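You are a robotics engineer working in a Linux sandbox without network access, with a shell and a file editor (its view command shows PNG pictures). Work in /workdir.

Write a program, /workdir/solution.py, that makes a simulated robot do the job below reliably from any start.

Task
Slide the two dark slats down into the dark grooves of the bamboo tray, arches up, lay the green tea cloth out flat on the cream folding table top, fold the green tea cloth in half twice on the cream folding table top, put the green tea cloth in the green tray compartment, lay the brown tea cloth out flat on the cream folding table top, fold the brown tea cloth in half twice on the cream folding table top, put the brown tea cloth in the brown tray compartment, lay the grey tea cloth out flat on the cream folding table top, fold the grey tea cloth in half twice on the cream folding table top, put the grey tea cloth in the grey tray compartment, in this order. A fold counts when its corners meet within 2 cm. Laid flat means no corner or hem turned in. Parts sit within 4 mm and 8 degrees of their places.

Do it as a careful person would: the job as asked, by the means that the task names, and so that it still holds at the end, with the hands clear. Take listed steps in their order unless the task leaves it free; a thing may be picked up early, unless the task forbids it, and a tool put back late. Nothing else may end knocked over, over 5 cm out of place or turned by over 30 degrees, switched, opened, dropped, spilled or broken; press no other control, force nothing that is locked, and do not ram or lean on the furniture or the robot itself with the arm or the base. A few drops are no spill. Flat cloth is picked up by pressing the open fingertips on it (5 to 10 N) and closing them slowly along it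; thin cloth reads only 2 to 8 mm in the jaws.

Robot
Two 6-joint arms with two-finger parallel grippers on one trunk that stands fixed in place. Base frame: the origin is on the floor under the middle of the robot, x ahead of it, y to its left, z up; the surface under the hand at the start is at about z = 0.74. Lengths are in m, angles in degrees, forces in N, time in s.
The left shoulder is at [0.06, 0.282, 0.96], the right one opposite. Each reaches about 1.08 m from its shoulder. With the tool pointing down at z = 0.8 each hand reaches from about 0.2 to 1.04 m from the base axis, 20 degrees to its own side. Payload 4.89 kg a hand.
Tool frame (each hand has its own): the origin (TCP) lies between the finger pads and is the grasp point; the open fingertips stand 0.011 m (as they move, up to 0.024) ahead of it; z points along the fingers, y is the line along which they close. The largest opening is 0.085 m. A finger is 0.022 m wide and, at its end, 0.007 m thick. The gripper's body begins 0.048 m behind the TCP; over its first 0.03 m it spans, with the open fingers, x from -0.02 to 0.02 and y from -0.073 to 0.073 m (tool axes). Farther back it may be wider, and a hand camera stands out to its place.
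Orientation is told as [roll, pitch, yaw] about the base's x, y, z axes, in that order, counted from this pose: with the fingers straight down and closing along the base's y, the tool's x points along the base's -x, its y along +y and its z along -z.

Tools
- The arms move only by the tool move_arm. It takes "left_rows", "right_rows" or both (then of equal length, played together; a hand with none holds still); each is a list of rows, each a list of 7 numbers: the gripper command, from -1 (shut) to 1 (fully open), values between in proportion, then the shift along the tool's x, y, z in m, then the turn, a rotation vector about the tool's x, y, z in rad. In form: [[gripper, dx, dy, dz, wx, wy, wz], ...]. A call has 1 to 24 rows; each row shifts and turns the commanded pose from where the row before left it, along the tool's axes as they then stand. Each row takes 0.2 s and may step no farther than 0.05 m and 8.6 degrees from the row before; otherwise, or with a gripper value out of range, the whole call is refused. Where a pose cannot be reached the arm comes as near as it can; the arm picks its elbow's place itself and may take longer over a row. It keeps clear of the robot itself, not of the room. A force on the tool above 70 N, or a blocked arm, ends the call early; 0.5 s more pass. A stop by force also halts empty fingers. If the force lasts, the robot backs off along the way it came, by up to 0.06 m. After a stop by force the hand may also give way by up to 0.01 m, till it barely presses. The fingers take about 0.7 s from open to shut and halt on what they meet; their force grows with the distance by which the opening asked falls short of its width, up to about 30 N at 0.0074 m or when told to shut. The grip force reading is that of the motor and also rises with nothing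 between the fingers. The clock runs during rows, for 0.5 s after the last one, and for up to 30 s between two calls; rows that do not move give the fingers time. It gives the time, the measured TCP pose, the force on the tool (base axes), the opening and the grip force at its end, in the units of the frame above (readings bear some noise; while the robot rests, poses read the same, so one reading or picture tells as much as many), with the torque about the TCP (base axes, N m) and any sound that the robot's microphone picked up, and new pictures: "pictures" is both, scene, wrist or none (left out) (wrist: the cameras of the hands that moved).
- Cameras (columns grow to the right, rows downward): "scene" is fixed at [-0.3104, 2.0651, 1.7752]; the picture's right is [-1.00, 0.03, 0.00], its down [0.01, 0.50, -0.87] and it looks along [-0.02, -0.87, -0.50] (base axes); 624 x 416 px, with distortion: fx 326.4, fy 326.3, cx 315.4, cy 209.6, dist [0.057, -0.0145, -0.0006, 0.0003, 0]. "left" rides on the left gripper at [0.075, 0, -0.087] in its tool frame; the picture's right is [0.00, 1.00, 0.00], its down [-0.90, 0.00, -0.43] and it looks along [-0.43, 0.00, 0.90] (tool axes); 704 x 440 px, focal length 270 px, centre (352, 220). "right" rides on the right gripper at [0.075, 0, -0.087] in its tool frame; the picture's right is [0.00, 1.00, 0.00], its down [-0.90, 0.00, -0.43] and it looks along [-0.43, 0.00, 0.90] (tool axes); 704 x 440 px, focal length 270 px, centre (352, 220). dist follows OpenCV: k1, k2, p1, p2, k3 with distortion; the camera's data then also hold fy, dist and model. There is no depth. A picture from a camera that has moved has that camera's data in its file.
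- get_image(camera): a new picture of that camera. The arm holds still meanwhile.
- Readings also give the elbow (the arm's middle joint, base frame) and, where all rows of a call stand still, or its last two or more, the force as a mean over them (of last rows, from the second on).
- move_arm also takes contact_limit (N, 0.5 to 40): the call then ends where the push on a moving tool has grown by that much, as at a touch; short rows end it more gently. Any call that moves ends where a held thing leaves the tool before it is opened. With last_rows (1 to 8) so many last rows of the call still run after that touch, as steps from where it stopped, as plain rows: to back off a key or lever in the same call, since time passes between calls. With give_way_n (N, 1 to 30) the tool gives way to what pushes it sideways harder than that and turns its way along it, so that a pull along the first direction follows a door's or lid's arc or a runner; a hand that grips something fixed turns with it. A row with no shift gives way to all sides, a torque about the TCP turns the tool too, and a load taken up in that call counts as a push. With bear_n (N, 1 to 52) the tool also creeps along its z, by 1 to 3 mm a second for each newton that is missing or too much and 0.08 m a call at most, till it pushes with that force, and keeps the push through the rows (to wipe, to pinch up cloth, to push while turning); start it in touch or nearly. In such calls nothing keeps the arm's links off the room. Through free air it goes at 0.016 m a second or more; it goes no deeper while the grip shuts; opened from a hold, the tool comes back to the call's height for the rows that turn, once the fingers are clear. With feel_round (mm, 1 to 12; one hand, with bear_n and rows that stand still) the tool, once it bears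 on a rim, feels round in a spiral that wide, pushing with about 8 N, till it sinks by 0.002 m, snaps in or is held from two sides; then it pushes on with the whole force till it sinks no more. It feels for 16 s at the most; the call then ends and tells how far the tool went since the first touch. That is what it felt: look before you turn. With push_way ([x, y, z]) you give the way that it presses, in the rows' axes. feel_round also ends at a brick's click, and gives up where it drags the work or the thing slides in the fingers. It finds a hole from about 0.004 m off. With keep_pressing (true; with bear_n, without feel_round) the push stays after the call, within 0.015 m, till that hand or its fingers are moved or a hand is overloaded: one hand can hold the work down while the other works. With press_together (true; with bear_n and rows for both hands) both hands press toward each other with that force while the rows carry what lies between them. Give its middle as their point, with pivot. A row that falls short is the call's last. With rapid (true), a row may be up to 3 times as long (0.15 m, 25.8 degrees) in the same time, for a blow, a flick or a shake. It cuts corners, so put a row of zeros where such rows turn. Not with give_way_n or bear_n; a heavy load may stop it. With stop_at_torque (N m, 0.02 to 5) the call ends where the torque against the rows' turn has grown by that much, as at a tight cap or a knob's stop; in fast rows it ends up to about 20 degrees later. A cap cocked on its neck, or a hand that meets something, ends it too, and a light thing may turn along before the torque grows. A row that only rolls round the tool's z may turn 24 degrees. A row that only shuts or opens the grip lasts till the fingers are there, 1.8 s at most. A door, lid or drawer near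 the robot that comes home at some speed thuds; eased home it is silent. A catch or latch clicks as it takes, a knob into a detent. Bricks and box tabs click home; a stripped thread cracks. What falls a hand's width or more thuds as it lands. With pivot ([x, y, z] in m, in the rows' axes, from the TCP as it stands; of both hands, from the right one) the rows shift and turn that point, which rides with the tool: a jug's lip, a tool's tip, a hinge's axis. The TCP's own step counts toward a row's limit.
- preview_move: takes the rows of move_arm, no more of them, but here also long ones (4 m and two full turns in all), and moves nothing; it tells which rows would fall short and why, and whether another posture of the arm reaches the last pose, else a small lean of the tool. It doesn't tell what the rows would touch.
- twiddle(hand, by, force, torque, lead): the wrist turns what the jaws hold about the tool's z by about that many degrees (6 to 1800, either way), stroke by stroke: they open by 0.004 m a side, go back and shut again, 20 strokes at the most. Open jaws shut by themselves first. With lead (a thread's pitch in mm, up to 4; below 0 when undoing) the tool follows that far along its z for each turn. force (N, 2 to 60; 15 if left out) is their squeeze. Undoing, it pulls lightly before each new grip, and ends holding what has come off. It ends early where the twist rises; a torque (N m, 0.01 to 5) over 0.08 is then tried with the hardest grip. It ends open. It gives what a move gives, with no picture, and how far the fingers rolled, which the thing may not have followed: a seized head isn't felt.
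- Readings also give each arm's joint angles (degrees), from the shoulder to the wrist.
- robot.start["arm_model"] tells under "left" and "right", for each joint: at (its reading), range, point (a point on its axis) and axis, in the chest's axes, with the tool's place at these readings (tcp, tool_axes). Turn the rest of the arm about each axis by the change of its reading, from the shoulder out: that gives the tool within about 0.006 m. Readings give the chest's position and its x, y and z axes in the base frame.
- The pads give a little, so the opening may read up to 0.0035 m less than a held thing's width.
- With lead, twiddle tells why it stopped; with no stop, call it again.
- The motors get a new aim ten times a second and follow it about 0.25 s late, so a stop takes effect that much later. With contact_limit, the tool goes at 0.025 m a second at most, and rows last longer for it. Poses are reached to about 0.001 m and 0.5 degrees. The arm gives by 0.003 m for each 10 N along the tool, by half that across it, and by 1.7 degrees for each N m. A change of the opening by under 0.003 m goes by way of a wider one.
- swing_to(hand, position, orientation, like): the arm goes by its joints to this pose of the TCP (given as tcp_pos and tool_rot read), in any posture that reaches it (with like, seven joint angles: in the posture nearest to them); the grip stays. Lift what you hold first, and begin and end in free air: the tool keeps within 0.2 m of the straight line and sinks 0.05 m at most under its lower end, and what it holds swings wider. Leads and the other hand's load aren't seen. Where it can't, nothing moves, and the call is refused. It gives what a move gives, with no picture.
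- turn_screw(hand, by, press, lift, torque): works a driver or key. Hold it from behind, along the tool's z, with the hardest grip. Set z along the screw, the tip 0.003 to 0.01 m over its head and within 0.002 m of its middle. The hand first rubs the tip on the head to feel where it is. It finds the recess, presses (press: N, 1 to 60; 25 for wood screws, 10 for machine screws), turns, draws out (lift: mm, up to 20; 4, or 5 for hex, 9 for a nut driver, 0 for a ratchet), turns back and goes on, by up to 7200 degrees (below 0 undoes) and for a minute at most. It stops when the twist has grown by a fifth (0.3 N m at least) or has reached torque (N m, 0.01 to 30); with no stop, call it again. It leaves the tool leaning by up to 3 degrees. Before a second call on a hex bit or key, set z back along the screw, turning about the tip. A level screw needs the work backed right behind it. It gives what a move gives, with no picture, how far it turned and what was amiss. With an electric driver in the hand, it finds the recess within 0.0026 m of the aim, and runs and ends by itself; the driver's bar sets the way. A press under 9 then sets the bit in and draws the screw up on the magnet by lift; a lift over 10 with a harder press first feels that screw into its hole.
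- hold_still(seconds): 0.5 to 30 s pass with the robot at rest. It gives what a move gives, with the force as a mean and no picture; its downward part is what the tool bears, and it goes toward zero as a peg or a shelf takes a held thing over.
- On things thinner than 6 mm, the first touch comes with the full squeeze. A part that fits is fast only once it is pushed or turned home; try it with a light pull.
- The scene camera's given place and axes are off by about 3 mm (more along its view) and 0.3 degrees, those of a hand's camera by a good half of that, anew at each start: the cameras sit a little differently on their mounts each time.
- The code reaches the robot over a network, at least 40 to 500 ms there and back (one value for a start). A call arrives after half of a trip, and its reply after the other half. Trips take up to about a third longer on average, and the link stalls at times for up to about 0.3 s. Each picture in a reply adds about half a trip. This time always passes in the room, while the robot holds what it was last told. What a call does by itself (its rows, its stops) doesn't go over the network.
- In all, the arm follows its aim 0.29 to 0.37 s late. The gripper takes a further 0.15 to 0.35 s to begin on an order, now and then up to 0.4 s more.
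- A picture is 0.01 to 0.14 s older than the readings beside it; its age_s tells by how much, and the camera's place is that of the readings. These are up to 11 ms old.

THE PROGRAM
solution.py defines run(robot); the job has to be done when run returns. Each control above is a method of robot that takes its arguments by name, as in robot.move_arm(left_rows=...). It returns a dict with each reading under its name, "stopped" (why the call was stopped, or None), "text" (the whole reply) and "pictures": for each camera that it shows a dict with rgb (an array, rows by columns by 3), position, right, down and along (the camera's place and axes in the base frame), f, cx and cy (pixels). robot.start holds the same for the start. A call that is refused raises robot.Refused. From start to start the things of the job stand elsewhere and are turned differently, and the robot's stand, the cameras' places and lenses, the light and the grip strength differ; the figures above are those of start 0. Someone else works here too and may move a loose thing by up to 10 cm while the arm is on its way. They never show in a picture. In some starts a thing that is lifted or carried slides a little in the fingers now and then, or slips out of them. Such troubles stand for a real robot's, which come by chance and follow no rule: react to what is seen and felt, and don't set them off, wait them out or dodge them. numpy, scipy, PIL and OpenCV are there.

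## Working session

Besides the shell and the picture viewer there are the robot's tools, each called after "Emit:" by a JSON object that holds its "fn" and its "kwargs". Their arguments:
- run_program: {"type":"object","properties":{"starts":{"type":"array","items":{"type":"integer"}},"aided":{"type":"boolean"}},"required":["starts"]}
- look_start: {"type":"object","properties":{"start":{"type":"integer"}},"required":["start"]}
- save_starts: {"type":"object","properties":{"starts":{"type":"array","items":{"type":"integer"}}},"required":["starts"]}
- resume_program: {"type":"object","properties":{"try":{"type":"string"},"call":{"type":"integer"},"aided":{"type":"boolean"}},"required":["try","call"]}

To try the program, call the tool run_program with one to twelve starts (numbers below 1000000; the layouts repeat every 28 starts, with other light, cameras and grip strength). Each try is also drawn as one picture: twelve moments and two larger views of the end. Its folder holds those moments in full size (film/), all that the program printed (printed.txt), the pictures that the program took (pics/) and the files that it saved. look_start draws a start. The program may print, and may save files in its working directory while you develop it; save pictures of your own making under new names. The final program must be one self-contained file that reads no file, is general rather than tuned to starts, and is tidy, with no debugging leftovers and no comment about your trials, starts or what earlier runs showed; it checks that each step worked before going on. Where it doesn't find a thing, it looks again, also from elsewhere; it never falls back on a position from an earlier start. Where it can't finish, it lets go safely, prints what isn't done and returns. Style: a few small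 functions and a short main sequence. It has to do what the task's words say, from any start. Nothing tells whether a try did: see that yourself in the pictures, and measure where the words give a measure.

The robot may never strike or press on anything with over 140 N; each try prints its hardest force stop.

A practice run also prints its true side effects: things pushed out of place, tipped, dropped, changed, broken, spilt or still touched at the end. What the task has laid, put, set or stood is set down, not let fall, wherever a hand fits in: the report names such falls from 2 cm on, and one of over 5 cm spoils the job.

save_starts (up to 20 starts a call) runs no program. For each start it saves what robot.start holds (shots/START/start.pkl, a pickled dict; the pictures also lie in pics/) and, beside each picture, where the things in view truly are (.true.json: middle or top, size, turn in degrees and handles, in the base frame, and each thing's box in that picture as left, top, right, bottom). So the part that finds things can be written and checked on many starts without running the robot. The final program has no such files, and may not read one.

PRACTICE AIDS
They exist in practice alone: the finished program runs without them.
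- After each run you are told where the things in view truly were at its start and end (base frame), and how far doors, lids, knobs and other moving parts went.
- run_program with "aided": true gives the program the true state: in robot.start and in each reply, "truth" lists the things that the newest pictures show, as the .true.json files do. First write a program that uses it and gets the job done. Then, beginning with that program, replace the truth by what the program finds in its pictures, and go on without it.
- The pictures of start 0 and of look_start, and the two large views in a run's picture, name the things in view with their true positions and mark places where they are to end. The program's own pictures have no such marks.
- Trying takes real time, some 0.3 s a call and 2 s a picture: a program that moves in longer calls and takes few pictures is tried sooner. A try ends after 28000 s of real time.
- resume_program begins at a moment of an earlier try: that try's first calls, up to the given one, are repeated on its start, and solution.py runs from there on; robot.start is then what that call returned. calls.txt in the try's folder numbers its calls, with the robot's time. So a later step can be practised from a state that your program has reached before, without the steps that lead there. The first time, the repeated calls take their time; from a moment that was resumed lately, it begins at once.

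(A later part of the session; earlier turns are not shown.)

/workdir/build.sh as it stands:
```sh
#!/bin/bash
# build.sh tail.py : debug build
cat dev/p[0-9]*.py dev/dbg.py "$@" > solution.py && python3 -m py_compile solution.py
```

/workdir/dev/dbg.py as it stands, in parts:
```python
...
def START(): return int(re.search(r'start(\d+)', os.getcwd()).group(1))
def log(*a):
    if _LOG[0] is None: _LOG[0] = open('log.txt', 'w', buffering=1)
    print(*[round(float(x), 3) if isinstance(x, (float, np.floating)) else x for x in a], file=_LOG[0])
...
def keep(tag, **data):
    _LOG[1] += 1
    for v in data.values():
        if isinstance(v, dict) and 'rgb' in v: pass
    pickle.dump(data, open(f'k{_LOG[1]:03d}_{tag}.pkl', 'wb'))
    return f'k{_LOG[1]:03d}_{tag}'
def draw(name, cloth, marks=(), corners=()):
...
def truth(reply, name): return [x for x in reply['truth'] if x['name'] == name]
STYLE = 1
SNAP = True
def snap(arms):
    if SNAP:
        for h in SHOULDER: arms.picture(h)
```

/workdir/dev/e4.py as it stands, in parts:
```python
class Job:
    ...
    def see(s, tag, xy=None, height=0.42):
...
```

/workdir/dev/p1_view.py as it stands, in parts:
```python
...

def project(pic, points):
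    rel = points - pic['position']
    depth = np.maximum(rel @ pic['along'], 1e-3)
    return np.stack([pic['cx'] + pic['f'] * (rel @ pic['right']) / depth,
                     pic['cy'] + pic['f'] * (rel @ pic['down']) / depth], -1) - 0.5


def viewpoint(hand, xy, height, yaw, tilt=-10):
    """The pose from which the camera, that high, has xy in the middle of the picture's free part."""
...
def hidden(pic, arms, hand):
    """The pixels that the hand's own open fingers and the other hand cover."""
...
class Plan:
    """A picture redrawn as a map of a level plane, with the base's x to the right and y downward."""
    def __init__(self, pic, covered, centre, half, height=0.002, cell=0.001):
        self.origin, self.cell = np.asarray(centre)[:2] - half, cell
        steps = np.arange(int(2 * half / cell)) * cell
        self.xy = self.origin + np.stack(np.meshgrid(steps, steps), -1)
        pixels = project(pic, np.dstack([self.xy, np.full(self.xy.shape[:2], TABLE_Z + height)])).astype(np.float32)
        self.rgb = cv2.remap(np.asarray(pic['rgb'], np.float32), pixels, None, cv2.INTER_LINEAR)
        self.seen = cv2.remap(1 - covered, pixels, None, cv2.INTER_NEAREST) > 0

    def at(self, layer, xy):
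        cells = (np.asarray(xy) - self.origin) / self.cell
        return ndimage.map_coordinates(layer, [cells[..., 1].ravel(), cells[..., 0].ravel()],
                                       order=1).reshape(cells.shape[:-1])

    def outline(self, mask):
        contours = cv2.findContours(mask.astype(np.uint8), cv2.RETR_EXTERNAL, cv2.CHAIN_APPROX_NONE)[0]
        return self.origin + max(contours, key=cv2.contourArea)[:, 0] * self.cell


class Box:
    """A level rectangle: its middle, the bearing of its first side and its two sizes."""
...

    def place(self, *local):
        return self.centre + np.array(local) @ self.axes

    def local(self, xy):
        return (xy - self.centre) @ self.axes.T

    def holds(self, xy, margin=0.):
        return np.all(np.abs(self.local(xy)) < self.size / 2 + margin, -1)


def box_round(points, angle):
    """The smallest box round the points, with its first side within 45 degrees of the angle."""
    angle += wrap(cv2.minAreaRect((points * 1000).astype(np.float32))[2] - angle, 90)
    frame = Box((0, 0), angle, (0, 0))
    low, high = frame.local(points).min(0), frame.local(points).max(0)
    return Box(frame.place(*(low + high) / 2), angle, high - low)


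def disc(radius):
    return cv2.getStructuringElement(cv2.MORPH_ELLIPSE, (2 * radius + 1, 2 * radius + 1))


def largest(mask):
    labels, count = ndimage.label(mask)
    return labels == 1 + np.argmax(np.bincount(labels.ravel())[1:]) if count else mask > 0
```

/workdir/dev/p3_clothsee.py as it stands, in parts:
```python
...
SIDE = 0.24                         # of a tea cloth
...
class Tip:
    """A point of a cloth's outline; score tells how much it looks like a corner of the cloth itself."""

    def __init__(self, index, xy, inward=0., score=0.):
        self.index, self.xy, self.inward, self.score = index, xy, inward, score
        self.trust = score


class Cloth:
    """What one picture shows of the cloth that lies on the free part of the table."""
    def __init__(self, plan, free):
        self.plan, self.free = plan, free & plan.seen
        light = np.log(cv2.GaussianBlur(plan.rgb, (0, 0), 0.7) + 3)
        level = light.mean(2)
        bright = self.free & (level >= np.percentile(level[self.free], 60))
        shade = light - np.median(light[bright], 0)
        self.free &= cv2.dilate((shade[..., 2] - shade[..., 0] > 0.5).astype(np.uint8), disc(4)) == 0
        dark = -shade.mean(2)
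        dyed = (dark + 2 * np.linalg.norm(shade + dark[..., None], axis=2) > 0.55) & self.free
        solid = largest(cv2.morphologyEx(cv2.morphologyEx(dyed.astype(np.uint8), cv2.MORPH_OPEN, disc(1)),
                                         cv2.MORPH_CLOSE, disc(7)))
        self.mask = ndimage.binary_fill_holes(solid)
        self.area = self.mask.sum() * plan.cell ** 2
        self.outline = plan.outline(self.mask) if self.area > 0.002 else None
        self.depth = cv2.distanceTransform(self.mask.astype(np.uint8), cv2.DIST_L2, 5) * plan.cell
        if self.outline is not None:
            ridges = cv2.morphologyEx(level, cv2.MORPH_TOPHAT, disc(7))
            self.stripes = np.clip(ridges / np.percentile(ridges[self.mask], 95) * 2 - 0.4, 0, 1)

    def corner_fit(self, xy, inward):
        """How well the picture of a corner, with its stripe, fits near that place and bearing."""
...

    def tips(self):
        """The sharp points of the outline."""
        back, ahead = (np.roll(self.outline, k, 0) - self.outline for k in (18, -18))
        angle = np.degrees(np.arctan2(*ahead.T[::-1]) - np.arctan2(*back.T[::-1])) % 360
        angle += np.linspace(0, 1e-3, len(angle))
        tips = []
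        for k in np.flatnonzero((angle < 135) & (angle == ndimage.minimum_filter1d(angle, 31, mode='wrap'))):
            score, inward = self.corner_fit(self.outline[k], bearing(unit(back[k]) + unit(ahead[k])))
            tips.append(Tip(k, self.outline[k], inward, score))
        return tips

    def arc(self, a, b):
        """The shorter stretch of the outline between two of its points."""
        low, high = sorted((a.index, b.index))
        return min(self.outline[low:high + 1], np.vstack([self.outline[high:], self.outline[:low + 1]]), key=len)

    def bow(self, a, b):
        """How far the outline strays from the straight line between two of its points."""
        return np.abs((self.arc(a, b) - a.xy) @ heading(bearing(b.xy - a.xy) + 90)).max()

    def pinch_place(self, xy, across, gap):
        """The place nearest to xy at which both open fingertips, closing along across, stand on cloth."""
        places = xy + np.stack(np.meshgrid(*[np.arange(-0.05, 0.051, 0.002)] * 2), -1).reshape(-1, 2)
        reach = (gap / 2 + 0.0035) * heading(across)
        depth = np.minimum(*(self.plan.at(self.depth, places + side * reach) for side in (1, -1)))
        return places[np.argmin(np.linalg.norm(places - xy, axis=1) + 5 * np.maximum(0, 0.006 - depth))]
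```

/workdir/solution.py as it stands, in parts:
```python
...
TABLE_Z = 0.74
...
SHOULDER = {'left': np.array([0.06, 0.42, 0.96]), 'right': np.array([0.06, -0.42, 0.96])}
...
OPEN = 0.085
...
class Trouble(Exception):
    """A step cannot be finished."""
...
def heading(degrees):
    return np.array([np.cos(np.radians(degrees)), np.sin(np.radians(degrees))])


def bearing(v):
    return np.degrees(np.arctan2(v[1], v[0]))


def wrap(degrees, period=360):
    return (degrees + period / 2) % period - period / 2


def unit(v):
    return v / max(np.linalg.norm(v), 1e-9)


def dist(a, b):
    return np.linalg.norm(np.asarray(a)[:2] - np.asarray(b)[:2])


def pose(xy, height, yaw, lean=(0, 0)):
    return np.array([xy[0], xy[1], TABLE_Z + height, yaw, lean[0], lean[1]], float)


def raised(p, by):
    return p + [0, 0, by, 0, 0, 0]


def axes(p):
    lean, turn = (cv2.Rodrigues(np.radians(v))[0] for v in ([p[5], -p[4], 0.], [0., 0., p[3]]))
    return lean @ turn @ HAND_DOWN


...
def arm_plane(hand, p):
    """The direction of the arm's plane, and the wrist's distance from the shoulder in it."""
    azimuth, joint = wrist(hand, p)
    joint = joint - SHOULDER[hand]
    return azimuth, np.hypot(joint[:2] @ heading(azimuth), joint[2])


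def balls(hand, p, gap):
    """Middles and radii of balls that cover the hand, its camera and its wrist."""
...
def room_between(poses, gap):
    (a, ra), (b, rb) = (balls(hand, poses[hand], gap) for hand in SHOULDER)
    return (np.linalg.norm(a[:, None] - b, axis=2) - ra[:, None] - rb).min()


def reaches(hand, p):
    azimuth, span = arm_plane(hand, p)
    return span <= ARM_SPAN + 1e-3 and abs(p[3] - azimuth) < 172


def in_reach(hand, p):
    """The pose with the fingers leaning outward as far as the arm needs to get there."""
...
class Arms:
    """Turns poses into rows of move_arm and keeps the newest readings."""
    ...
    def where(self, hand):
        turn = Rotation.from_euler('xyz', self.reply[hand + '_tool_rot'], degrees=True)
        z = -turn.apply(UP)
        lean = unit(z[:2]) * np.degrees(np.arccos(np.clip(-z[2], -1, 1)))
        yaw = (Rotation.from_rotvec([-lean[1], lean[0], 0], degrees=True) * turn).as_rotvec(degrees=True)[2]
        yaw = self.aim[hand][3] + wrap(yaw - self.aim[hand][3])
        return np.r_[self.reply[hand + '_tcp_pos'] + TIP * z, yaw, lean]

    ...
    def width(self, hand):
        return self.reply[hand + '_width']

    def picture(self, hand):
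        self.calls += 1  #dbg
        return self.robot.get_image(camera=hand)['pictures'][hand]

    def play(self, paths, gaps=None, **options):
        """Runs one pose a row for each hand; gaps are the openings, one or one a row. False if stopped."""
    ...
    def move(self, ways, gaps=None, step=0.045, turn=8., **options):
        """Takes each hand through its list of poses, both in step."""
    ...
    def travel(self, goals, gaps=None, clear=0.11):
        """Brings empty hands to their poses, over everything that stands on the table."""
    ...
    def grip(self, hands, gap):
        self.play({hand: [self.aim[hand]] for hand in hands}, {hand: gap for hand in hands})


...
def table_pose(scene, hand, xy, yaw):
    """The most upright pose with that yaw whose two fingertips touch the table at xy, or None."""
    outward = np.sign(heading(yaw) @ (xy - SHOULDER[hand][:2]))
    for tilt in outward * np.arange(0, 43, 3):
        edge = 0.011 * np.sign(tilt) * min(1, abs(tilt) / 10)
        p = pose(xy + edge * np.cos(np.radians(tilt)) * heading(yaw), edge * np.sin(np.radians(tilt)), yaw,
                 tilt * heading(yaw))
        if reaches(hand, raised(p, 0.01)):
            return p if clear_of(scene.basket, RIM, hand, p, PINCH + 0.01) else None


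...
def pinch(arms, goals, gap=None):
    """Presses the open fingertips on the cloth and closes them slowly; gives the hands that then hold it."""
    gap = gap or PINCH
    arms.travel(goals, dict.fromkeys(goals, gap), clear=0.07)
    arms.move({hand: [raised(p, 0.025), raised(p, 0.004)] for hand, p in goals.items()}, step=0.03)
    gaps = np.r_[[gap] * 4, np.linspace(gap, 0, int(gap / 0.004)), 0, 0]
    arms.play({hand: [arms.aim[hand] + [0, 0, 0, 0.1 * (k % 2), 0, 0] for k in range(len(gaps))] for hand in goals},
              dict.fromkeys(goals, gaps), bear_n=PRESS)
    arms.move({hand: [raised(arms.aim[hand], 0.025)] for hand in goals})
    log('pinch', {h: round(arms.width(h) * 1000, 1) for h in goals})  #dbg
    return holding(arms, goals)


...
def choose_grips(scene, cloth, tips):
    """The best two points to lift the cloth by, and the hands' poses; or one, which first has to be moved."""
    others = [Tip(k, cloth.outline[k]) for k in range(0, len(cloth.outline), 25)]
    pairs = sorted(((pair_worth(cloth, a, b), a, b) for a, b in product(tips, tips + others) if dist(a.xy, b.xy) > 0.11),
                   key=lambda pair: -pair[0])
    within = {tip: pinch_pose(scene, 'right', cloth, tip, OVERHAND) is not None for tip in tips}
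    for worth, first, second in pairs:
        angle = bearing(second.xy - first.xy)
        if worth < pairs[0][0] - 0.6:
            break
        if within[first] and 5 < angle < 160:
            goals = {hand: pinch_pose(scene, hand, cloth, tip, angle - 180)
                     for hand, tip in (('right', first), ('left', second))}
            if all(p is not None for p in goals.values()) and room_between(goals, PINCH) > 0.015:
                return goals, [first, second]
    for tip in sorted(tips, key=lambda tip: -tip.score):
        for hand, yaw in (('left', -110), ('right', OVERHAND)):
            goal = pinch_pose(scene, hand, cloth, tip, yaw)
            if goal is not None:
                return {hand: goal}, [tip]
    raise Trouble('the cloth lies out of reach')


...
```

View /workdir/v/a.jpg

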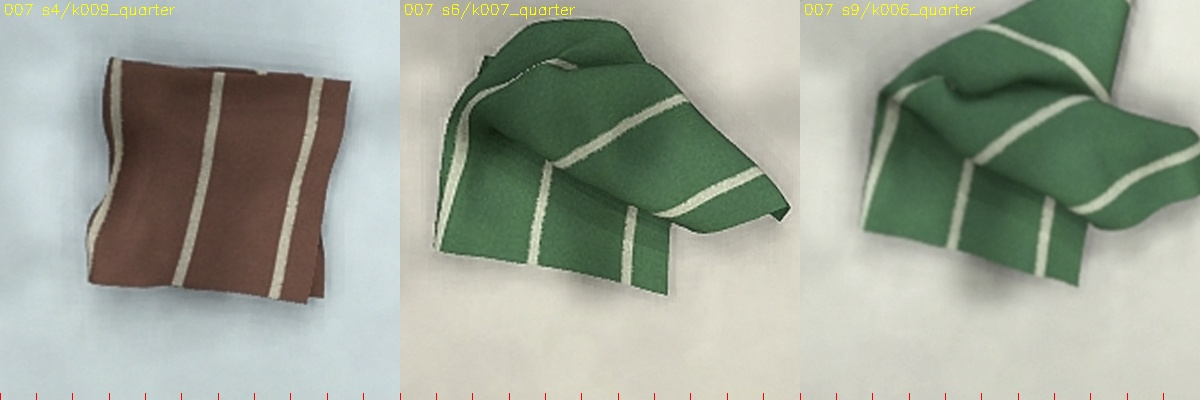

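```bash
cd /workdir; cp dev/p4_cloth.py dev/old_p4.py
python3 - <<'E'
import re
s=open('dev/p1_view.py').read()
s=s.replace('''

def project(pic''','''
TINTS = {'cream': (0, 0), 'green': (-0.7, -0.45), 'brown': (0.5, -0.25), 'grey': (-0.05, 0.15), 'blue': (-0.55, 0.4),
         'bamboo': (0.25, -0.8)}    # red and blue against green, as logarithms, with the table top as white


def project(pic''',1)
s=s.replace('''cv2.INTER_NEAREST) > 0

''','''cv2.INTER_NEAREST) > 0
        light = np.log(cv2.GaussianBlur(self.rgb, (0, 0), 0.7) + 3)
        level = light.mean(2)
        shade = light - np.median(light[self.seen & (level >= np.percentile(level[self.seen], 80))], 0)
        self.dark, self.hue = -shade.mean(2), shade[..., ::2] - shade[..., 1:2]
        self.colourful = np.linalg.norm(shade + self.dark[..., None], axis=2)

    def tint(self, name):
        """The cells whose colour is nearer to that one than to the others."""
        nearest = np.argmin([np.linalg.norm(self.hue - np.float32(tint), axis=2) for tint in TINTS.values()], 0)
        return self.seen & (nearest == list(TINTS).index(name))

''',1)
s+='''

def blob(mask, bridge, speck=1):
    """The largest patch of the mask, with specks left out and gaps bridged, by radii in cells."""
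    mask = cv2.morphologyEx(mask.astype(np.uint8), cv2.MORPH_OPEN, disc(speck))
    return largest(cv2.morphologyEx(mask, cv2.MORPH_CLOSE, disc(bridge)))


def look(arms, hand, xy, height, yaw, half, level=0.002, cell=0.001, others=None):
    """The plan round xy, at that level over the table, from a camera that high."""
    arms.travel({hand: viewpoint(hand, xy, height, yaw), **(others or {})}, {hand: OPEN})
    pic = arms.picture(hand)
    plan = Plan(pic, hidden(pic, arms, hand), xy, half, level, cell)
    plan.name = keep(hand, pic=pic, cov=np.packbits(hidden(pic, arms, hand)), args=(xy, half, level, cell))  #dbg
    return plan
'''
open('dev/p1_view.py','w').write(s)

s=open('dev/p3_clothsee.py').read()
a=s.index('        self.plan, self.free = plan'); b=s.index('        self.area =')
s=s[:a]+'''        self.plan, self.free = plan, free & plan.seen
        self.free &= cv2.dilate(blob(plan.tint('blue'), 12).astype(np.uint8), disc(7)) == 0
        dyed = (plan.dark + 2 * plan.colourful > 0.6) & self.free
        self.mask = ndimage.binary_fill_holes(blob(dyed, 7))
'''+s[b:]
s=s.replace("cv2.morphologyEx(level, cv2.MORPH_TOPHAT","cv2.morphologyEx(-plan.dark, cv2.MORPH_TOPHAT")
s=s.replace('''    def __init__(self, index, xy, inward=0., score=0.):
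        self.index, self.xy, self.inward, self.score = index, xy, inward, score
''','''    def __init__(self, index, xy, inward, angle, score=0.):
        self.index, self.xy, self.inward, self.angle, self.score = index, xy, inward, angle, score
''')
a=s.index('    def tips(self):'); b=s.index('    def arc(')
s=s[:a]+'''    def point(self, index):
        back, ahead = (self.outline[(index + k) % len(self.outline)] - self.outline[index] for k in (-18, 18))
        angle = (bearing(ahead) - bearing(back)) % 360
        return Tip(index, self.outline[index], bearing(back) + angle / 2, angle)

    def sharp_points(self):
        points = [self.point(k) for k in range(len(self.outline))]
        angles = np.array([point.angle + 1e-6 * point.index for point in points])
        tips = [points[k] for k in np.flatnonzero(angles == ndimage.minimum_filter1d(angles, 31, mode='wrap'))
                if angles[k] < 135]
        for tip in tips:
            tip.score, tip.inward = self.corner_fit(tip.xy, tip.inward)
            tip.trust = tip.score
        return tips

    def corners(self, angle):
        """The box round the cloth, and the points of the outline that lie farthest into its corners, in turn."""
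        box = box_round(self.outline, angle)
        return box, [self.point(np.argmax(self.outline @ heading(box.angle + turn))) for turn in (135, 45, -45, -135)]

'''+s[b:]
s=s.replace("def pinch_place(self, xy, across, gap):","def pinch_place(self, xy, across, gap, inset):").replace("0.006 - depth","inset - depth").replace("np.arange(-0.05, 0.051, 0.002)","np.arange(-0.05, 0.051, 0.0015)")
open('dev/p3_clothsee.py','w').write(s)
E
cat > dev/p4_cloth.py <<'E'


# ---------------------------------------------------------------- handling cloth

PINCH = 0.028                       # the opening with which cloth is pinched up
INSET = 0.004                       # of the fingertips from its edge
HOLDING = 0.0012                    # the least opening with cloth in the jaws
RIM = 0.035                         # height of the basket
RANDOM = np.random.default_rng(0)


def clear_of(box, height, hand, p, gap):
    middles, radii = balls(hand, p, gap)
    aside = np.linalg.norm(np.maximum(0, np.abs(box.local(middles[:, :2])) - box.size / 2), axis=1)
    above = middles[:, 2] - TABLE_Z
    return np.all((np.hypot(aside, np.maximum(0, above - height)) > radii + 0.002) & (above > radii - 0.004))


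def tilted(xy, yaw, tilt):
    """The pose in which both fingertips touch the table at xy, leaning that far along their width."""
    edge = 0.011 * np.sign(tilt) * min(1, abs(tilt) / 10)
    return pose(xy + edge * np.cos(np.radians(tilt)) * heading(yaw), edge * np.sin(np.radians(tilt)), yaw,
                tilt * heading(yaw))


def table_pose(scene, hand, xy, yaw):
    """The most upright pose with that yaw whose two fingertips touch the table at xy, or None."""
    outward = np.sign(heading(yaw) @ (xy - SHOULDER[hand][:2]))
    for tilt in outward * np.arange(0, 40, 3):
        p = tilted(xy, yaw, tilt)
        if reaches(hand, raised(p, 0.01)):
            return p if clear_of(scene.basket, RIM, hand, p, PINCH + 0.006) else None


def table_poses(scene, hand, place, ridge):
    """(cost, pose) for each way round in which the hand can pinch up a ridge of nearly that bearing."""
    found = []
    for yaw in wrap(ridge, 180) + np.array([-180, 0, 180]):
        options = [(np.inf, None)]
        for turn in sorted(range(-60, 61, 10), key=abs):
            p = table_pose(scene, hand, place(yaw + turn), yaw + turn) if abs(turn) / 2 < options[-1][0] else None
            if p is not None and abs(turn) / 2 + np.hypot(*p[4:]) < options[-1][0]:
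                options.append((abs(turn) / 2 + np.hypot(*p[4:]), p))
        found += options[1:][-1:]
    return found


def tip_poses(scene, hand, cloth, tip):
    ridge = tip.inward if tip.angle < 140 else tip.inward + 90
    return table_poses(scene, hand, lambda yaw: cloth.pinch_place(tip.xy, yaw + 90, PINCH, INSET), ridge)


def shifted(p, by, height=0.):
    return p + np.r_[by, height, 0, 0, 0]


def holding(arms, hands):
    return [hand for hand in hands if arms.width(hand) > HOLDING]


def press(arms, gaps, slides, force):
    """Keeps the fingertips pressed on the table while they open or shut and slide by these steps."""
    paths = {hand: [arms.aim[hand] + np.r_[step, 0, 0.1 * (k % 2), 0, 0] for k, step in enumerate(steps)]
             for hand, steps in slides.items()}
    arms.play(paths, dict.fromkeys(paths, gaps), bear_n=force)


def approach(arms, goals, gap):
    arms.travel(goals, dict.fromkeys(goals, gap), clear=0.07)
    arms.move({hand: [raised(p, 0.025), raised(p, 0.004)] for hand, p in goals.items()}, step=0.03)


def pinch(arms, goals, inward=None, gap=None, force=7):
    """Presses the open fingertips on the cloth and closes them slowly; gives the hands that then hold it."""
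    gap = gap or PINCH
    approach(arms, goals, gap)
    empty = list(goals)
    for retry in range(3):
        if retry:
            arms.play({hand: [raised(arms.aim[hand], 0.012)] * 5 for hand in empty}, dict.fromkeys(empty, gap))
            deeper = {hand: 0.004 * retry * heading(inward[hand]) if inward else (0, 0) for hand in empty}
            arms.move({hand: [shifted(goals[hand], deeper[hand], height) for height in (0.012, 0.004)] for hand in empty})
        gaps = np.r_[[gap] * 4, np.linspace(gap, 0, int(gap / 0.004)), 0, 0]
        press(arms, gaps, dict.fromkeys(empty, np.zeros((len(gaps), 2))), min(10, force + 1.5 * retry))
        log('pinch', retry, {h: round(arms.width(h) * 1000, 1) for h in empty})  #dbg
        empty = [hand for hand in goals if arms.width(hand) <= HOLDING]
        if not empty:
            break
    return holding(arms, goals)


def lay_path(end, way, length):
    """The slope along which hanging cloth is lowered, so that it trails behind the hand."""
    slope = [(length + 0.025, length + 0.02), (length - 0.01, length - 0.015), (0.48 * length, 0.52 * length),
             (0.025, 0.04), (-0.004, 0.018), (0, 0.004)]
    return [shifted(end, -back * way, height) for back, height in slope]


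def lay(arms, ends, way, length):
    paths = {hand: lay_path(end, way, length) for hand, end in ends.items()}
    if any(np.linalg.norm(in_reach(hand, path[0]) - arms.aim[hand]) > 2 for hand, path in paths.items()):
        if not arms.move({hand: path[:1] for hand, path in paths.items()}):
            return False
    return arms.move(paths, step=0.03)


def let_go(arms, hands, gap=0.035):
    arms.play({hand: [raised(arms.aim[hand], 0.002)] * 4 for hand in hands}, dict.fromkeys(hands, gap))


def smooth_out(arms, outward):
    """Opens the fingers along the cloth, which spreads the corners that they had pinched up."""
    if STYLE == 0: return let_go(arms, outward)  #dbg
    gaps = np.r_[0, 0, 0, np.linspace(0, PINCH + 0.008, 7)[1:], [PINCH + 0.008] * 2]
    lag = np.r_[0, 0, gaps[:-2]]
    press(arms, gaps, {hand: np.outer(lag / 2, heading(way)) for hand, way in outward.items()}, 2.5)


def put_down(arms, scene):
    """Lowers whatever the hands still hold on to the free part of the table."""
    hands = [hand for hand in holding(arms, SHOULDER) if arms.gap[hand] == 0]
    if len(hands) == 1:
        drag(arms, scene, hands[0])
    elif hands:
        arms.move({hand: [pose(arms.aim[hand], 0.012, arms.aim[hand][3], arms.aim[hand][4:])] for hand in hands})
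        let_go(arms, hands)


def drag(arms, scene, hand, length=0.3):
    """Lifts the cloth by one hand and lays it out aslant, the held point where the right hand can take it."""
    other = 'left' if hand == 'right' else 'right'
    arms.travel({other: scene.park[other]})
    way = scene.spot.angle - (128 if hand == 'left' else 105)
    end = pose(scene.spot.place(0.02 - SIDE / 2, -SIDE / 2), 0.002, way + 180 * (hand == 'right'))
    up = arms.aim[hand].copy()
    up[2] = TABLE_Z + length
    laid = arms.move({hand: [up]}) and lay(arms, {hand: end}, heading(way), length)
    let_go(arms, [hand])
    return [end[:2]] if laid else []


def laid_poses(scene, held, sense):
    """Where the two hands end if they lay the cloth down towards the table's front (1) or its back (-1)."""
    span, turn = dist(*held.values()), scene.spot.angle - wrap(bearing(held['left'] - held['right']) - 90) - 90
    first = scene.spot.place(0.02 - SIDE / 2, sense * (SIDE / 2 - 0.025))
    return {hand: pose(first + along * scene.spot.axes[0], 0.001, held[hand][3] + turn)
            for hand, along in (('right', 0), ('left', span))}


def swing(arms, ends, height):
    """Takes the two hands up and over to their poses, keeping the distance between them."""
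    held = dict(arms.aim)
    span, angle = dist(*held.values()), bearing(held['left'] - held['right'])
    turn = wrap(bearing(ends['left'] - ends['right']) - angle)
    ways = {hand: [raised(p, height)] for hand, p in held.items()}
    for share in np.linspace(0.25, 1, 4):
        right, left = (ways[hand][0] + share * (ends[hand] - ways[hand][0]) for hand in ('right', 'left'))
        left[:2] = right[:2] + span * heading(angle + share * turn)
        ways['right'].append(right)
        ways['left'].append(left)
    return arms.move(ways)


def spread(arms, scene, sense, inward):
    """With the cloth in both hands: lifts it, pulls its upper edge taut and lays it down."""
    way, along = sense * scene.spot.axes[1], scene.spot.axes[0]
    ends = laid_poses(scene, arms.aim, sense)
    outward = {hand: inward[hand] + 180 + ends[hand][3] - arms.aim[hand][3] for hand in ends}
    if not swing(arms, {hand: lay_path(end, way, SIDE - 0.01)[0] for hand, end in ends.items()}, 0.16):
        return None
    span = dist(*arms.aim.values())
    arms.move({'left': [shifted(arms.aim['left'], (0.33 - span) * along)], 'right': [arms.aim['right']]},
              step=0.005, contact_limit=2.5)
    if len(holding(arms, SHOULDER)) < 2:
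        return None
    span = dist(arms.where('left'), arms.where('right')) - 0.008
    log('span', span); snap(arms)  #dbg
    ends['left'][:2] = ends['right'][:2] + span * along
    if not lay(arms, ends, way, SIDE - 0.03 if span < SIDE - 0.01 else SIDE - 0.01):
        return None
    snap(arms)  #dbg
    smooth_out(arms, outward)
    return ends


def look_at_cloth(arms, scene, xy=None, height=0.46):
    xy = scene.spot.place(0.025, 0) if xy is None else xy
    for _ in range(2):
        plan = look(arms, 'left', xy, height, scene.spot.angle - 180, 0.3, others={'right': scene.park['right']})
        free = scene.table.holds(plan.xy, -0.004) & (scene.basket.local(plan.xy)[..., 0] > scene.basket.size[0] / 2)
        cloth = Cloth(plan, free)
        pickle.dump({k: vars(getattr(scene, k)) for k in ('table', 'basket', 'spot')}, open(plan.name + '.scene', 'wb'))  #dbg
        draw(plan.name, cloth); log(plan.name, 'area', cloth.area / SIDE ** 2)  #dbg
        if cloth.outline is None or plan.seen[cv2.dilate(cloth.mask.astype(np.uint8), disc(4)) > 0].all():
            break
        xy, height = box_round(cloth.outline, 0).centre + 0.02 * scene.spot.axes[0], 0.52
    return cloth


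def pair_worth(cloth, a, b):
    """How much nearer to flat the cloth comes if it is lifted by these two points."""
    span = dist(a.xy, b.xy)
    hem = np.clip(2 - cloth.bow(a, b) / 0.015, 0, 1) * max(a.score, b.score)
    whole = np.clip((span - 0.7 * SIDE) / (0.2 * SIDE), 0, 1)
    return (1.3 * max(a.trust, b.trust) + 0.8 * min(a.trust, b.trust) + 0.25 * (max(a.angle, b.angle) < 135)
            + hem * (0.2 + whole) + 2 * min(span, SIDE - 0.03) / SIDE - 40 * max(0, span - SIDE - 0.02))


def pair_poses(scene, cloth, tips):
    """The hands' poses for lifting the cloth by these tips, and the sense in which it is then laid; or None."""
    across = heading(bearing(tips['left'].xy - tips['right'].xy) - 90)
    sense = np.sign((cloth.plan.xy[cloth.mask].mean(0) - tips['right'].xy) @ across)
    options = []
    for (cost, right), (more, left) in product(*(tip_poses(scene, hand, cloth, tips[hand]) for hand in ('right', 'left'))):
        goals = {'right': right, 'left': left}
        ends = laid_poses(scene, goals, sense)
        room = min(room_between(goals, PINCH), room_between(ends, 0.) + 0.01)
        if room > 0.01 and all(abs(p[3] - arm_plane(hand, p)[0]) < 165 for hand, p in ends.items()):
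            options.append((cost + more - 200 * min(room, 0.04) + 0.03 * (abs(right[3] - 45) + abs(left[3] + 135)), goals))
    return (min(options, key=lambda option: option[0])[1], sense) if options else None


def choose_pair(scene, cloth, tips, whim):
    """The best two points to lift the cloth by, with pair_poses; whim adds chance to the choice."""
    others = [cloth.point(k) for k in range(0, len(cloth.outline), 25)]
    luck = {tip: whim * RANDOM.normal() for tip in tips + others}
    pairs = sorted(((pair_worth(cloth, a, b) + luck[a] + luck[b], a, b) for k, a in enumerate(tips)
                    for b in tips[:k] + others if dist(a.xy, b.xy) > 0.14), key=lambda pair: -pair[0])
    for worth, a, b in pairs[:12]:
        taken = dict(zip(('right', 'left'), (a, b) if (b.xy - a.xy) @ heading(scene.spot.angle + 45) > 0 else (b, a)))
        found = worth > max(2.2, pairs[0][0] - 0.8) and pair_poses(scene, cloth, taken)
        if found:
            log('pair', worth, pairs[0][0], [(round(float(t.score), 2), round(t.angle)) for t in taken.values()], found[1])  #dbg
            return (taken, *found)


def lift_by_one(arms, scene, cloth, tips, whim):
    for tip in sorted(tips, key=lambda tip: whim * RANDOM.normal() - tip.trust + tip.angle / 500):
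        for hand in SHOULDER:
            options = tip_poses(scene, hand, cloth, tip)
            if options:
                goal = min(options, key=lambda option: option[0] + 0.03 * abs(option[1][3] - arms.aim[hand][3]))[1]
                draw(cloth.plan.name, cloth, [goal], tips); log('single', hand, tip.score)  #dbg
                if hand == 'right':
                    arms.travel({'left': scene.park['left']})
                if pinch(arms, {hand: goal}, {hand: tip.inward}):
                    ends = drag(arms, scene, hand)
                    return ends if tip.trust > 0.5 else []
                return []
    raise Trouble('the cloth lies out of reach')


def lift_by_two(arms, scene, taken, goals, sense):
    inward = {hand: tip.inward for hand, tip in taken.items()}
    ends = len(pinch(arms, goals, inward)) == 2 and spread(arms, scene, sense, inward)
    if not ends:
        put_down(arms, scene)
    return [ends[hand][:2] for hand in goals if taken[hand].trust > 0.5] if ends else []


def edge_poses(scene, places):
    """Poses at these two places, with the fingers closing across the line between them and the cameras outward."""
    angle = bearing(places['left'] - places['right'])
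    goals = {hand: table_pose(scene, hand, xy, angle - 180 * (hand == 'left')) for hand, xy in places.items()}
    return None if any(p is None for p in goals.values()) else goals


def pull_straight(arms, scene, cloth, sense):
    """Draws the cloth along by the corners that lie opposite its laid edge, which unrolls what is turned under."""
    box, corners = cloth.corners(scene.spot.angle)
    pair = (corners[3], corners[2]) if sense > 0 else (corners[0], corners[1])
    goals = edge_poses(scene, {hand: tip.xy + 0.022 * heading(tip.inward) for hand, tip in zip(('right', 'left'), pair)})
    if goals:
        draw(cloth.plan.name, cloth, list(goals.values())); log('pull')  #dbg
        approach(arms, goals, 0.)
        steps = np.r_[0, 0, 0, np.linspace(0, 1, 7)]
        press(arms, 0., {hand: np.outer(steps, box.place(side * 0.003, -sense * 0.05) - box.centre)
                         for hand, side in (('right', -1), ('left', 1))}, 3)


def is_flat(cloth, angle, slack):
    box, corners = cloth.corners(angle)
    sides = [dist(corners[k].xy, corners[k - 1].xy) for k in range(4)]
    log('flat?', np.array(sides), np.array([c.angle for c in corners]).round(), box.size, box.angle)  #dbg
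    return (cloth.area > (0.965 - 0.02 * slack) * SIDE ** 2 and min(sides) > SIDE - 0.008 - 0.002 * slack
            and max(tip.angle for tip in corners) < 106 + 3 * slack)


def flatten(arms, scene):
    """Lifts and lays the cloth by ever better points till it lies flat; gives what is then seen of it."""
    known, best, stale, sense, close_calls = [], 0, 0, None, 0
    for _ in range(30):
        cloth = look_at_cloth(arms, scene)
        if cloth.outline is None:
            return None
        if is_flat(cloth, scene.spot.angle, min(1, close_calls / 4)):
            return cloth
        check_time(arms)  #dbg
        stale, best = 0 if cloth.area > best + 0.002 else stale + 1, max(best, cloth.area)
        close_calls += cloth.area > 0.93 * SIDE ** 2
        if sense and cloth.area > 0.87 * SIDE ** 2:
            pull_straight(arms, scene, cloth, sense)
            known, sense = [], None
            continue
        tips = cloth.sharp_points()
        for tip in tips:
            if any(dist(tip.xy, xy) < 0.035 for xy in known):
                tip.trust = max(tip.score, 0.6)
        whim = 0.12 * max(0, stale - 1) * (cloth.area < 0.85 * SIDE ** 2)
        choice = whim < 0.5 and choose_pair(scene, cloth, tips, whim)
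        if choice:
            draw(cloth.plan.name, cloth, list(choice[1].values()), tips)  #dbg
            known, sense = lift_by_two(arms, scene, *choice), choice[2]
        else:
            known, sense, best, stale = lift_by_one(arms, scene, cloth, tips, whim), None, 0, 0
    raise Trouble('the cloth does not come to lie flat')
E
cat > dev/p5_fold.py <<'E'


# ---------------------------------------------------------------- folding

def is_rectangle(cloth, angle, size):
    """Whether the layers lie on each other so that they fill a rectangle of that size."""
    if cloth.outline is None:
        return False
    box = box_round(cloth.outline, angle)
    log('rect?', box.size, box.angle, cloth.area / box.size.prod())  #dbg
    return np.all(np.abs(box.size - size) < 0.017) and cloth.area > 0.85 * box.size.prod()


def fold_first(arms, scene, cloth):
    """Lifts the cloth by its middle line, turns it a quarter round and lays it down with the fold at the basket."""
    spot = scene.spot
    corners = cloth.corners(spot.angle)[1]
    hems = {'right': cloth.arc(corners[0], corners[3]), 'left': cloth.arc(corners[1], corners[2])}
    middles = {hand: hem[np.argmin(np.abs(np.linalg.norm(hem - hem[0], axis=1) - np.linalg.norm(hem - hem[-1], axis=1)))]
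               for hand, hem in hems.items()}
    along = 0.014 * unit(middles['left'] - middles['right'])
    goals = edge_poses(scene, {'right': middles['right'] + along, 'left': middles['left'] - along})
    if not goals:
        return False
    draw(cloth.plan.name, cloth, list(goals.values()))  #dbg
    span, way = dist(*goals.values()) + 0.003, -spot.axes[0]
    ends = {hand: pose(spot.place(0.005 - SIDE / 2, side * span / 2), 0.002, spot.angle + yaw)
            for hand, side, yaw in (('right', -1, 90), ('left', 1, -90))}
    if (len(pinch(arms, goals)) == 2 and swing(arms, {hand: lay_path(end, way, 0.11)[0] for hand, end in ends.items()}, 0.13)
            and not snap(arms)  #dbg
            and lay(arms, ends, way, 0.11)):
        let_go(arms, ends)
        return True
    put_down(arms, scene)
    return False


def fold_second(arms, scene, cloth):
    """Lifts the strip by its middle line, with the hands leaning apart, and lays it down towards the front."""
    box = box_round(cloth.outline, scene.spot.angle)
    row = box.place(np.arange(-0.1, 0.1, 0.001)[:, None] * [1, 0])
    row = row[cloth.plan.at(cloth.depth, row) > 0.016]
    goals = {'right': tilted(row[0], box.angle, 15), 'left': tilted(row[-1], box.angle - 180, 21)}
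    while not reaches('right', raised(goals['right'], 0.01)) and np.hypot(*goals['right'][4:]) < 25:
        goals['right'] = tilted(row[0], box.angle, np.hypot(*goals['right'][4:]) + 2)
    draw(cloth.plan.name, cloth, list(goals.values()))  #dbg
    way = box.axes[1]
    if (len(pinch(arms, goals)) == 2 and arms.move({hand: [raised(p, 0.13)] for hand, p in goals.items()}, step=0.03)
            and not snap(arms)  #dbg
            and lay(arms, {hand: shifted(p, 0.06 * way, 0.003) for hand, p in goals.items()}, way, 0.11)):
        let_go(arms, goals)
        return True
    put_down(arms, scene)
    return False
E
sed -i 's/    def place(self, \*local):\n//' dev/p1_view.py
python3 - <<'E'
s=open('/workdir/dev/p1_view.py').read()
s=s.replace('''    def place(self, *local):
        return self.centre + np.array(local) @ self.axes
''','''    def place(self, first, second):
        return self.centre + np.multiply.outer(first, self.axes[0]) + np.multiply.outer(second, self.axes[1])
''')
open('/workdir/dev/p1_view.py','w').write(s)
s=open('/workdir/dev/p5_fold.py').read()
s=s.replace("box.place(np.arange(-0.1, 0.1, 0.001)[:, None] * [1, 0])","box.place(np.arange(-0.1, 0.1, 0.001), 0)")
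open('/workdir/dev/p5_fold.py','w').write(s)
s=open('/workdir/dev/dbg.py').read()
s+='''CAP = 1e9
class Cap(Exception): pass
def check_time(arms):
    if arms.reply['time_s'] > CAP: raise Cap()
'''
s=s.replace("SNAP = True","SNAP = True")
open('/workdir/dev/dbg.py','w').write(s)
E
cat > dev/p2_scene.py <<'E'


# ---------------------------------------------------------------- the basket

BASKET = (0.155, 0.52)


def find_basket(arms, scene, xy):
    """Looks at the basket from above, and again from over its middle if it lies elsewhere."""
    for _ in range(3):
        plan = look(arms, 'left', xy, 0.46, scene.table.angle - 180, 0.36, RIM, 0.0015)
        blue = blob(plan.tint('blue') & scene.table.holds(plan.xy, 0.03), 25)
        if blue.any():
            basket = box_round(plan.outline(blue), scene.table.angle)
            log('basket', basket.centre, basket.angle, basket.size)  #dbg
            if np.allclose(basket.size, BASKET, atol=0.02) and dist(basket.centre, xy) < 0.06:
                return basket
            xy = basket.centre
    raise Trouble('the basket is not to be seen')


def slide_basket(arms, scene, goal):
    """Takes the basket by its outer wall and slides it over the table to that box."""
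    grips = [pose(box.place(BASKET[0] / 2 - 0.002, 0.02), RIM - 0.018, box.angle - 90) for box in (scene.basket, goal)]
    arms.travel({'left': grips[0]}, {'left': 0.022})
    arms.move({'left': [raised(grips[0], 0.03), grips[0]]}, step=0.03)
    arms.grip(['left'], 0)
    arms.move({'left': grips[1:]}, step=0.012, turn=2)
    arms.grip(['left'], 0.022)
    scene.basket = find_basket(arms, scene, goal.centre)


def make_room(arms, scene):
    """Slides the basket up to the tray, so that both hands reach the table beside it, and picks the place to work."""
    tray, table = scene.tray, scene.table
    goal = Box(tray.place((tray.size[0] + BASKET[0]) / 2 + 0.02, tray.local(scene.basket.centre)[1]), tray.angle, BASKET)
    for _ in range(2):
        if max(tray.local(scene.basket.place(0, end))[0] for end in (-0.05, 0.25)) > tray.local(goal.centre)[0] + 0.02:
            slide_basket(arms, scene, goal)
    front = table.size[1] / 2 - 0.055
    wall = table.local(scene.basket.place(BASKET[0] / 2, np.linspace(-0.26, 0.26, 27)))
    edge = wall[wall[:, 1] > front - SIDE - 0.04, 0].max()
    scene.spot = Box(table.place(edge + 0.03 + SIDE / 2, front - SIDE / 2), table.angle, (SIDE, SIDE))
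    scene.park = {'left': pose(scene.spot.place(0.17, 0.17), 0.25, table.angle - 180),
                  'right': pose(scene.spot.place(-0.3, -0.05), 0.13, table.angle)}


def find_heap(arms, scene, colour, xy, height):
    plan = look(arms, 'right', xy, height, scene.table.angle, 0.33, 0.02, 0.0015, {'left': scene.park['left']})
    heap = blob(plan.tint(colour) & scene.basket.holds(plan.xy, -0.004), 6, 2)
    log('heap', heap.sum() * plan.cell ** 2, plan.xy[heap].mean(0))  #dbg
    if heap.sum() * plan.cell ** 2 > 0.003:
        depth = cv2.GaussianBlur(cv2.distanceTransform(heap.astype(np.uint8), cv2.DIST_L2, 5), (0, 0), 12)
        return plan.xy.reshape(-1, 2)[np.argmax(depth)]


def fetch(arms, scene, colour):
    """Takes the cloth out of the basket and draws it out on the table."""
    for retry in range(4):
        xy = find_heap(arms, scene, colour, scene.basket.centre, 0.42)
        if xy is None:
            continue
        goal = in_reach('right', pose(xy, 0.012 - 0.002 * retry, scene.basket.angle))
        arms.travel({'right': goal}, {'right': 0.05})
        arms.move({'right': [goal]}, step=0.03)
        arms.grip(['right'], 0)
        if holding(arms, ['right']):
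            return drag(arms, scene, 'right', 0.2)
    raise Trouble(f'the {colour} cloth does not come out of the basket')
E
cat > dev/e6.py <<'E'


class Scene:
    def __init__(s, st):
        t = truth(st, 'cream folding table top')[0]; s.table = Box(t['top'], 45, t['size'])
        t = truth(st, 'bamboo tray')[0]; s.tray = Box(t['centre'], 45 + wrap(t['yaw'] - 45, 90), (0.182, 0.502))
        s.heaps = {c: np.array(truth(st, c + ' tea cloth')[0]['centre'][:2]) for c in ('green', 'brown', 'grey')}
        s.goal = {c: np.array(truth(st, c + ' tray compartment')[0]['top'][:2]) for c in s.heaps}

VARIANTS = {'top28': (0.005, 0.028, 7, 0), 'top20': (0.004, 0.02, 10, 0), 'out30': (-0.006, 0.03, 7, 5), 'mid25': (0.0, 0.025, 8, 2)}

def pick_quarter(A, sc, c, name):
    inset, gap, force, side = VARIANTS[name]
    B = box_round(c.outline, 45)
    row = B.place(0, np.arange(0.1, -0.1, -0.001)); edge = row[c.plan.at(c.depth, row) > 0.0005][0]
    g = table_pose(sc, 'right', edge - (inset + gap / 2 + 0.0035) * B.axes[1], B.angle)
    if g is None: raise Cap()
    g[4:] -= side * B.axes[1]; g[2] += 0.003
    draw(c.plan.name, c, [g]); log('VARIANT', name)
    A.travel({'left': viewpoint('left', B.centre + 0.17 * B.axes[0], 0.2, -135, 20)})
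    ok = pinch(A, {'right': g}, None, gap, force)
    A.picture('left')
    if ok: A.move({'right': [raised(g, 0.13)]}, step=0.03); A.picture('left'); log('lifted', A.width('right') * 1000)
    return g, B


def run(robot):
    global STYLE, CAP, INSET
    A = Arms(robot); sc = Scene(robot.start); st = START()
    n = ORDER.index(st); CAP = 330
    STYLE = int(n % 4 > 0); INSET = (0.004, 0.006)[n // 6]
    log(STYLE, INSET, time.ctime())
    A.travel({'right': pose((0.6, -0.2), 0.2, 45)})
    sc.basket = find_basket(A, sc, sc.heaps['brown'])
    make_room(A, sc)
    try:
        for k in range(3):
            colour = ('green', 'brown', 'grey')[(n + k) % 3]
            check_time(A); fetch(A, sc, colour)
            while True:
                check_time(A)
                c = flatten(A, sc)
                if c is None: return
                log('FLAT', A.reply['time_s'])
                if not fold_first(A, sc, c): continue
                c = look_at_cloth(A, sc, sc.spot.place(-0.05, 0), 0.38)
                if not is_rectangle(c, 45, (0.12, 0.24)): continue
                log('HALF', A.reply['time_s'])
                if not fold_second(A, sc, c): continue
                c = look_at_cloth(A, sc, sc.spot.place(-0.05, 0), 0.28)
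                if is_rectangle(c, 45, (0.12, 0.12)): break
            log('QUARTER', A.reply['time_s'])
            for j in range(3):
                g, B = pick_quarter(A, sc, c, list(VARIANTS)[(n // 3 + j + k) % 4])
                if j < 2 and A.reply['time_s'] < CAP + 20:
                    lay(A, {'right': shifted(g, [0, 0], 0.002)}, B.axes[1], 0.11); let_go(A, ['right'], 0.022)
                    c = look_at_cloth(A, sc, sc.spot.place(-0.05, 0), 0.28); is_rectangle(c, 45, (0.12, 0.12))
                    continue
                way = sc.tray.axes[0]; end = pose(sc.goal[colour] + 0.042 * way, 0.011, sc.tray.angle - 90)
                A.move({'right': [raised(A.aim['right'], 0.05), raised(lay_path(end, way, 0.1)[0], 0.05)]})
                lay(A, {'right': end}, way, 0.1); let_go(A, ['right'], 0.022)
                look(A, 'right', sc.goal[colour], 0.26, 45, 0.15, 0.012); log('PLACED', A.reply['time_s'])
                break
    except (Cap, Trouble) as e:
        log('END', repr(e))
    log(time.ctime())
ORDER = [0, 3, 5, 7, 8, 10, 11, 13, 14, 18, 21, 26]
E
./build.sh dev/e6.py
cat > off.py <<'E'
"""offline helpers"""
import sys,glob,pickle,types,numpy as np,cv2,time,os
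sys.path.insert(0,'/workdir')
import solution as S
def mk(d): return S.Box(d['centre'],d['angle'],d['size'])
def plan_of(f):
    d=pickle.load(open(f,'rb')); pic=d['pic']; cov=np.unpackbits(d['cov']).reshape(pic['rgb'].shape[:2])
    p=S.Plan(pic,cov,*d.get('args',(d.get('xy'),0.3))); p.name='/tmp/o/x'; return p,d
def load(f):
    plan,d=plan_of(f)
    if 'table' not in d: d=pickle.load(open(f[:-4]+'.scene','rb'))
    sc=types.SimpleNamespace(**{k:mk(d[k]) for k in ('table','basket','spot') if k in d})
    free=sc.table.holds(plan.xy,-0.004)&(sc.basket.local(plan.xy)[...,0]>sc.basket.size[0]/2)
    return S.Cloth(plan,free),sc
def montage(w=250,cols=8,crop=None,out='/workdir/v/a.jpg'):
    from PIL import Image,ImageDraw
    fs=sorted(glob.glob('/tmp/o/*.jpg')); W=Image.new('RGB',(cols*w,(len(fs)+cols-1)//cols*w))
    for i,f in enumerate(fs):
        im=Image.open(f); im=(im.crop(crop) if crop else im).resize((w,w),Image.LANCZOS); ImageDraw.Draw(im).text((2,2),f[7:-4],fill=(255,255,0)); W.paste(im,(i%cols*w,i//cols*w))
    W.save(out,quality=88)
def fresh(): os.makedirs('/tmp/o',exist_ok=True); os.system('rm -f /tmp/o/*')
E
cat > /tmp/t.py <<'E'
import sys; sys.path.insert(0,'/workdir')
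from off import *
fresh(); S.log=lambda *a:None
t=time.time(); n=0
for s in sys.argv[2:]:
    for f in sorted(glob.glob(f'/workdir/runs/{sys.argv[1]}_start{s}/k*see.pkl')):
        c,sc=load(f); tips=c.sharp_points(); ch=S.choose_pair(sc,c,tips,0)
        S.draw(f'/tmp/o/{int(s):02d}_{f[-11:-8]}',c,list(ch[1].values()) if ch else (),tips); n+=1
print((time.time()-t)/n); montage(crop=(80,60,520,500))
E
timeout 500 python3 /tmp/t.py 007 0 1 2 4 6 9
```

```text
0.7442476169483082
```

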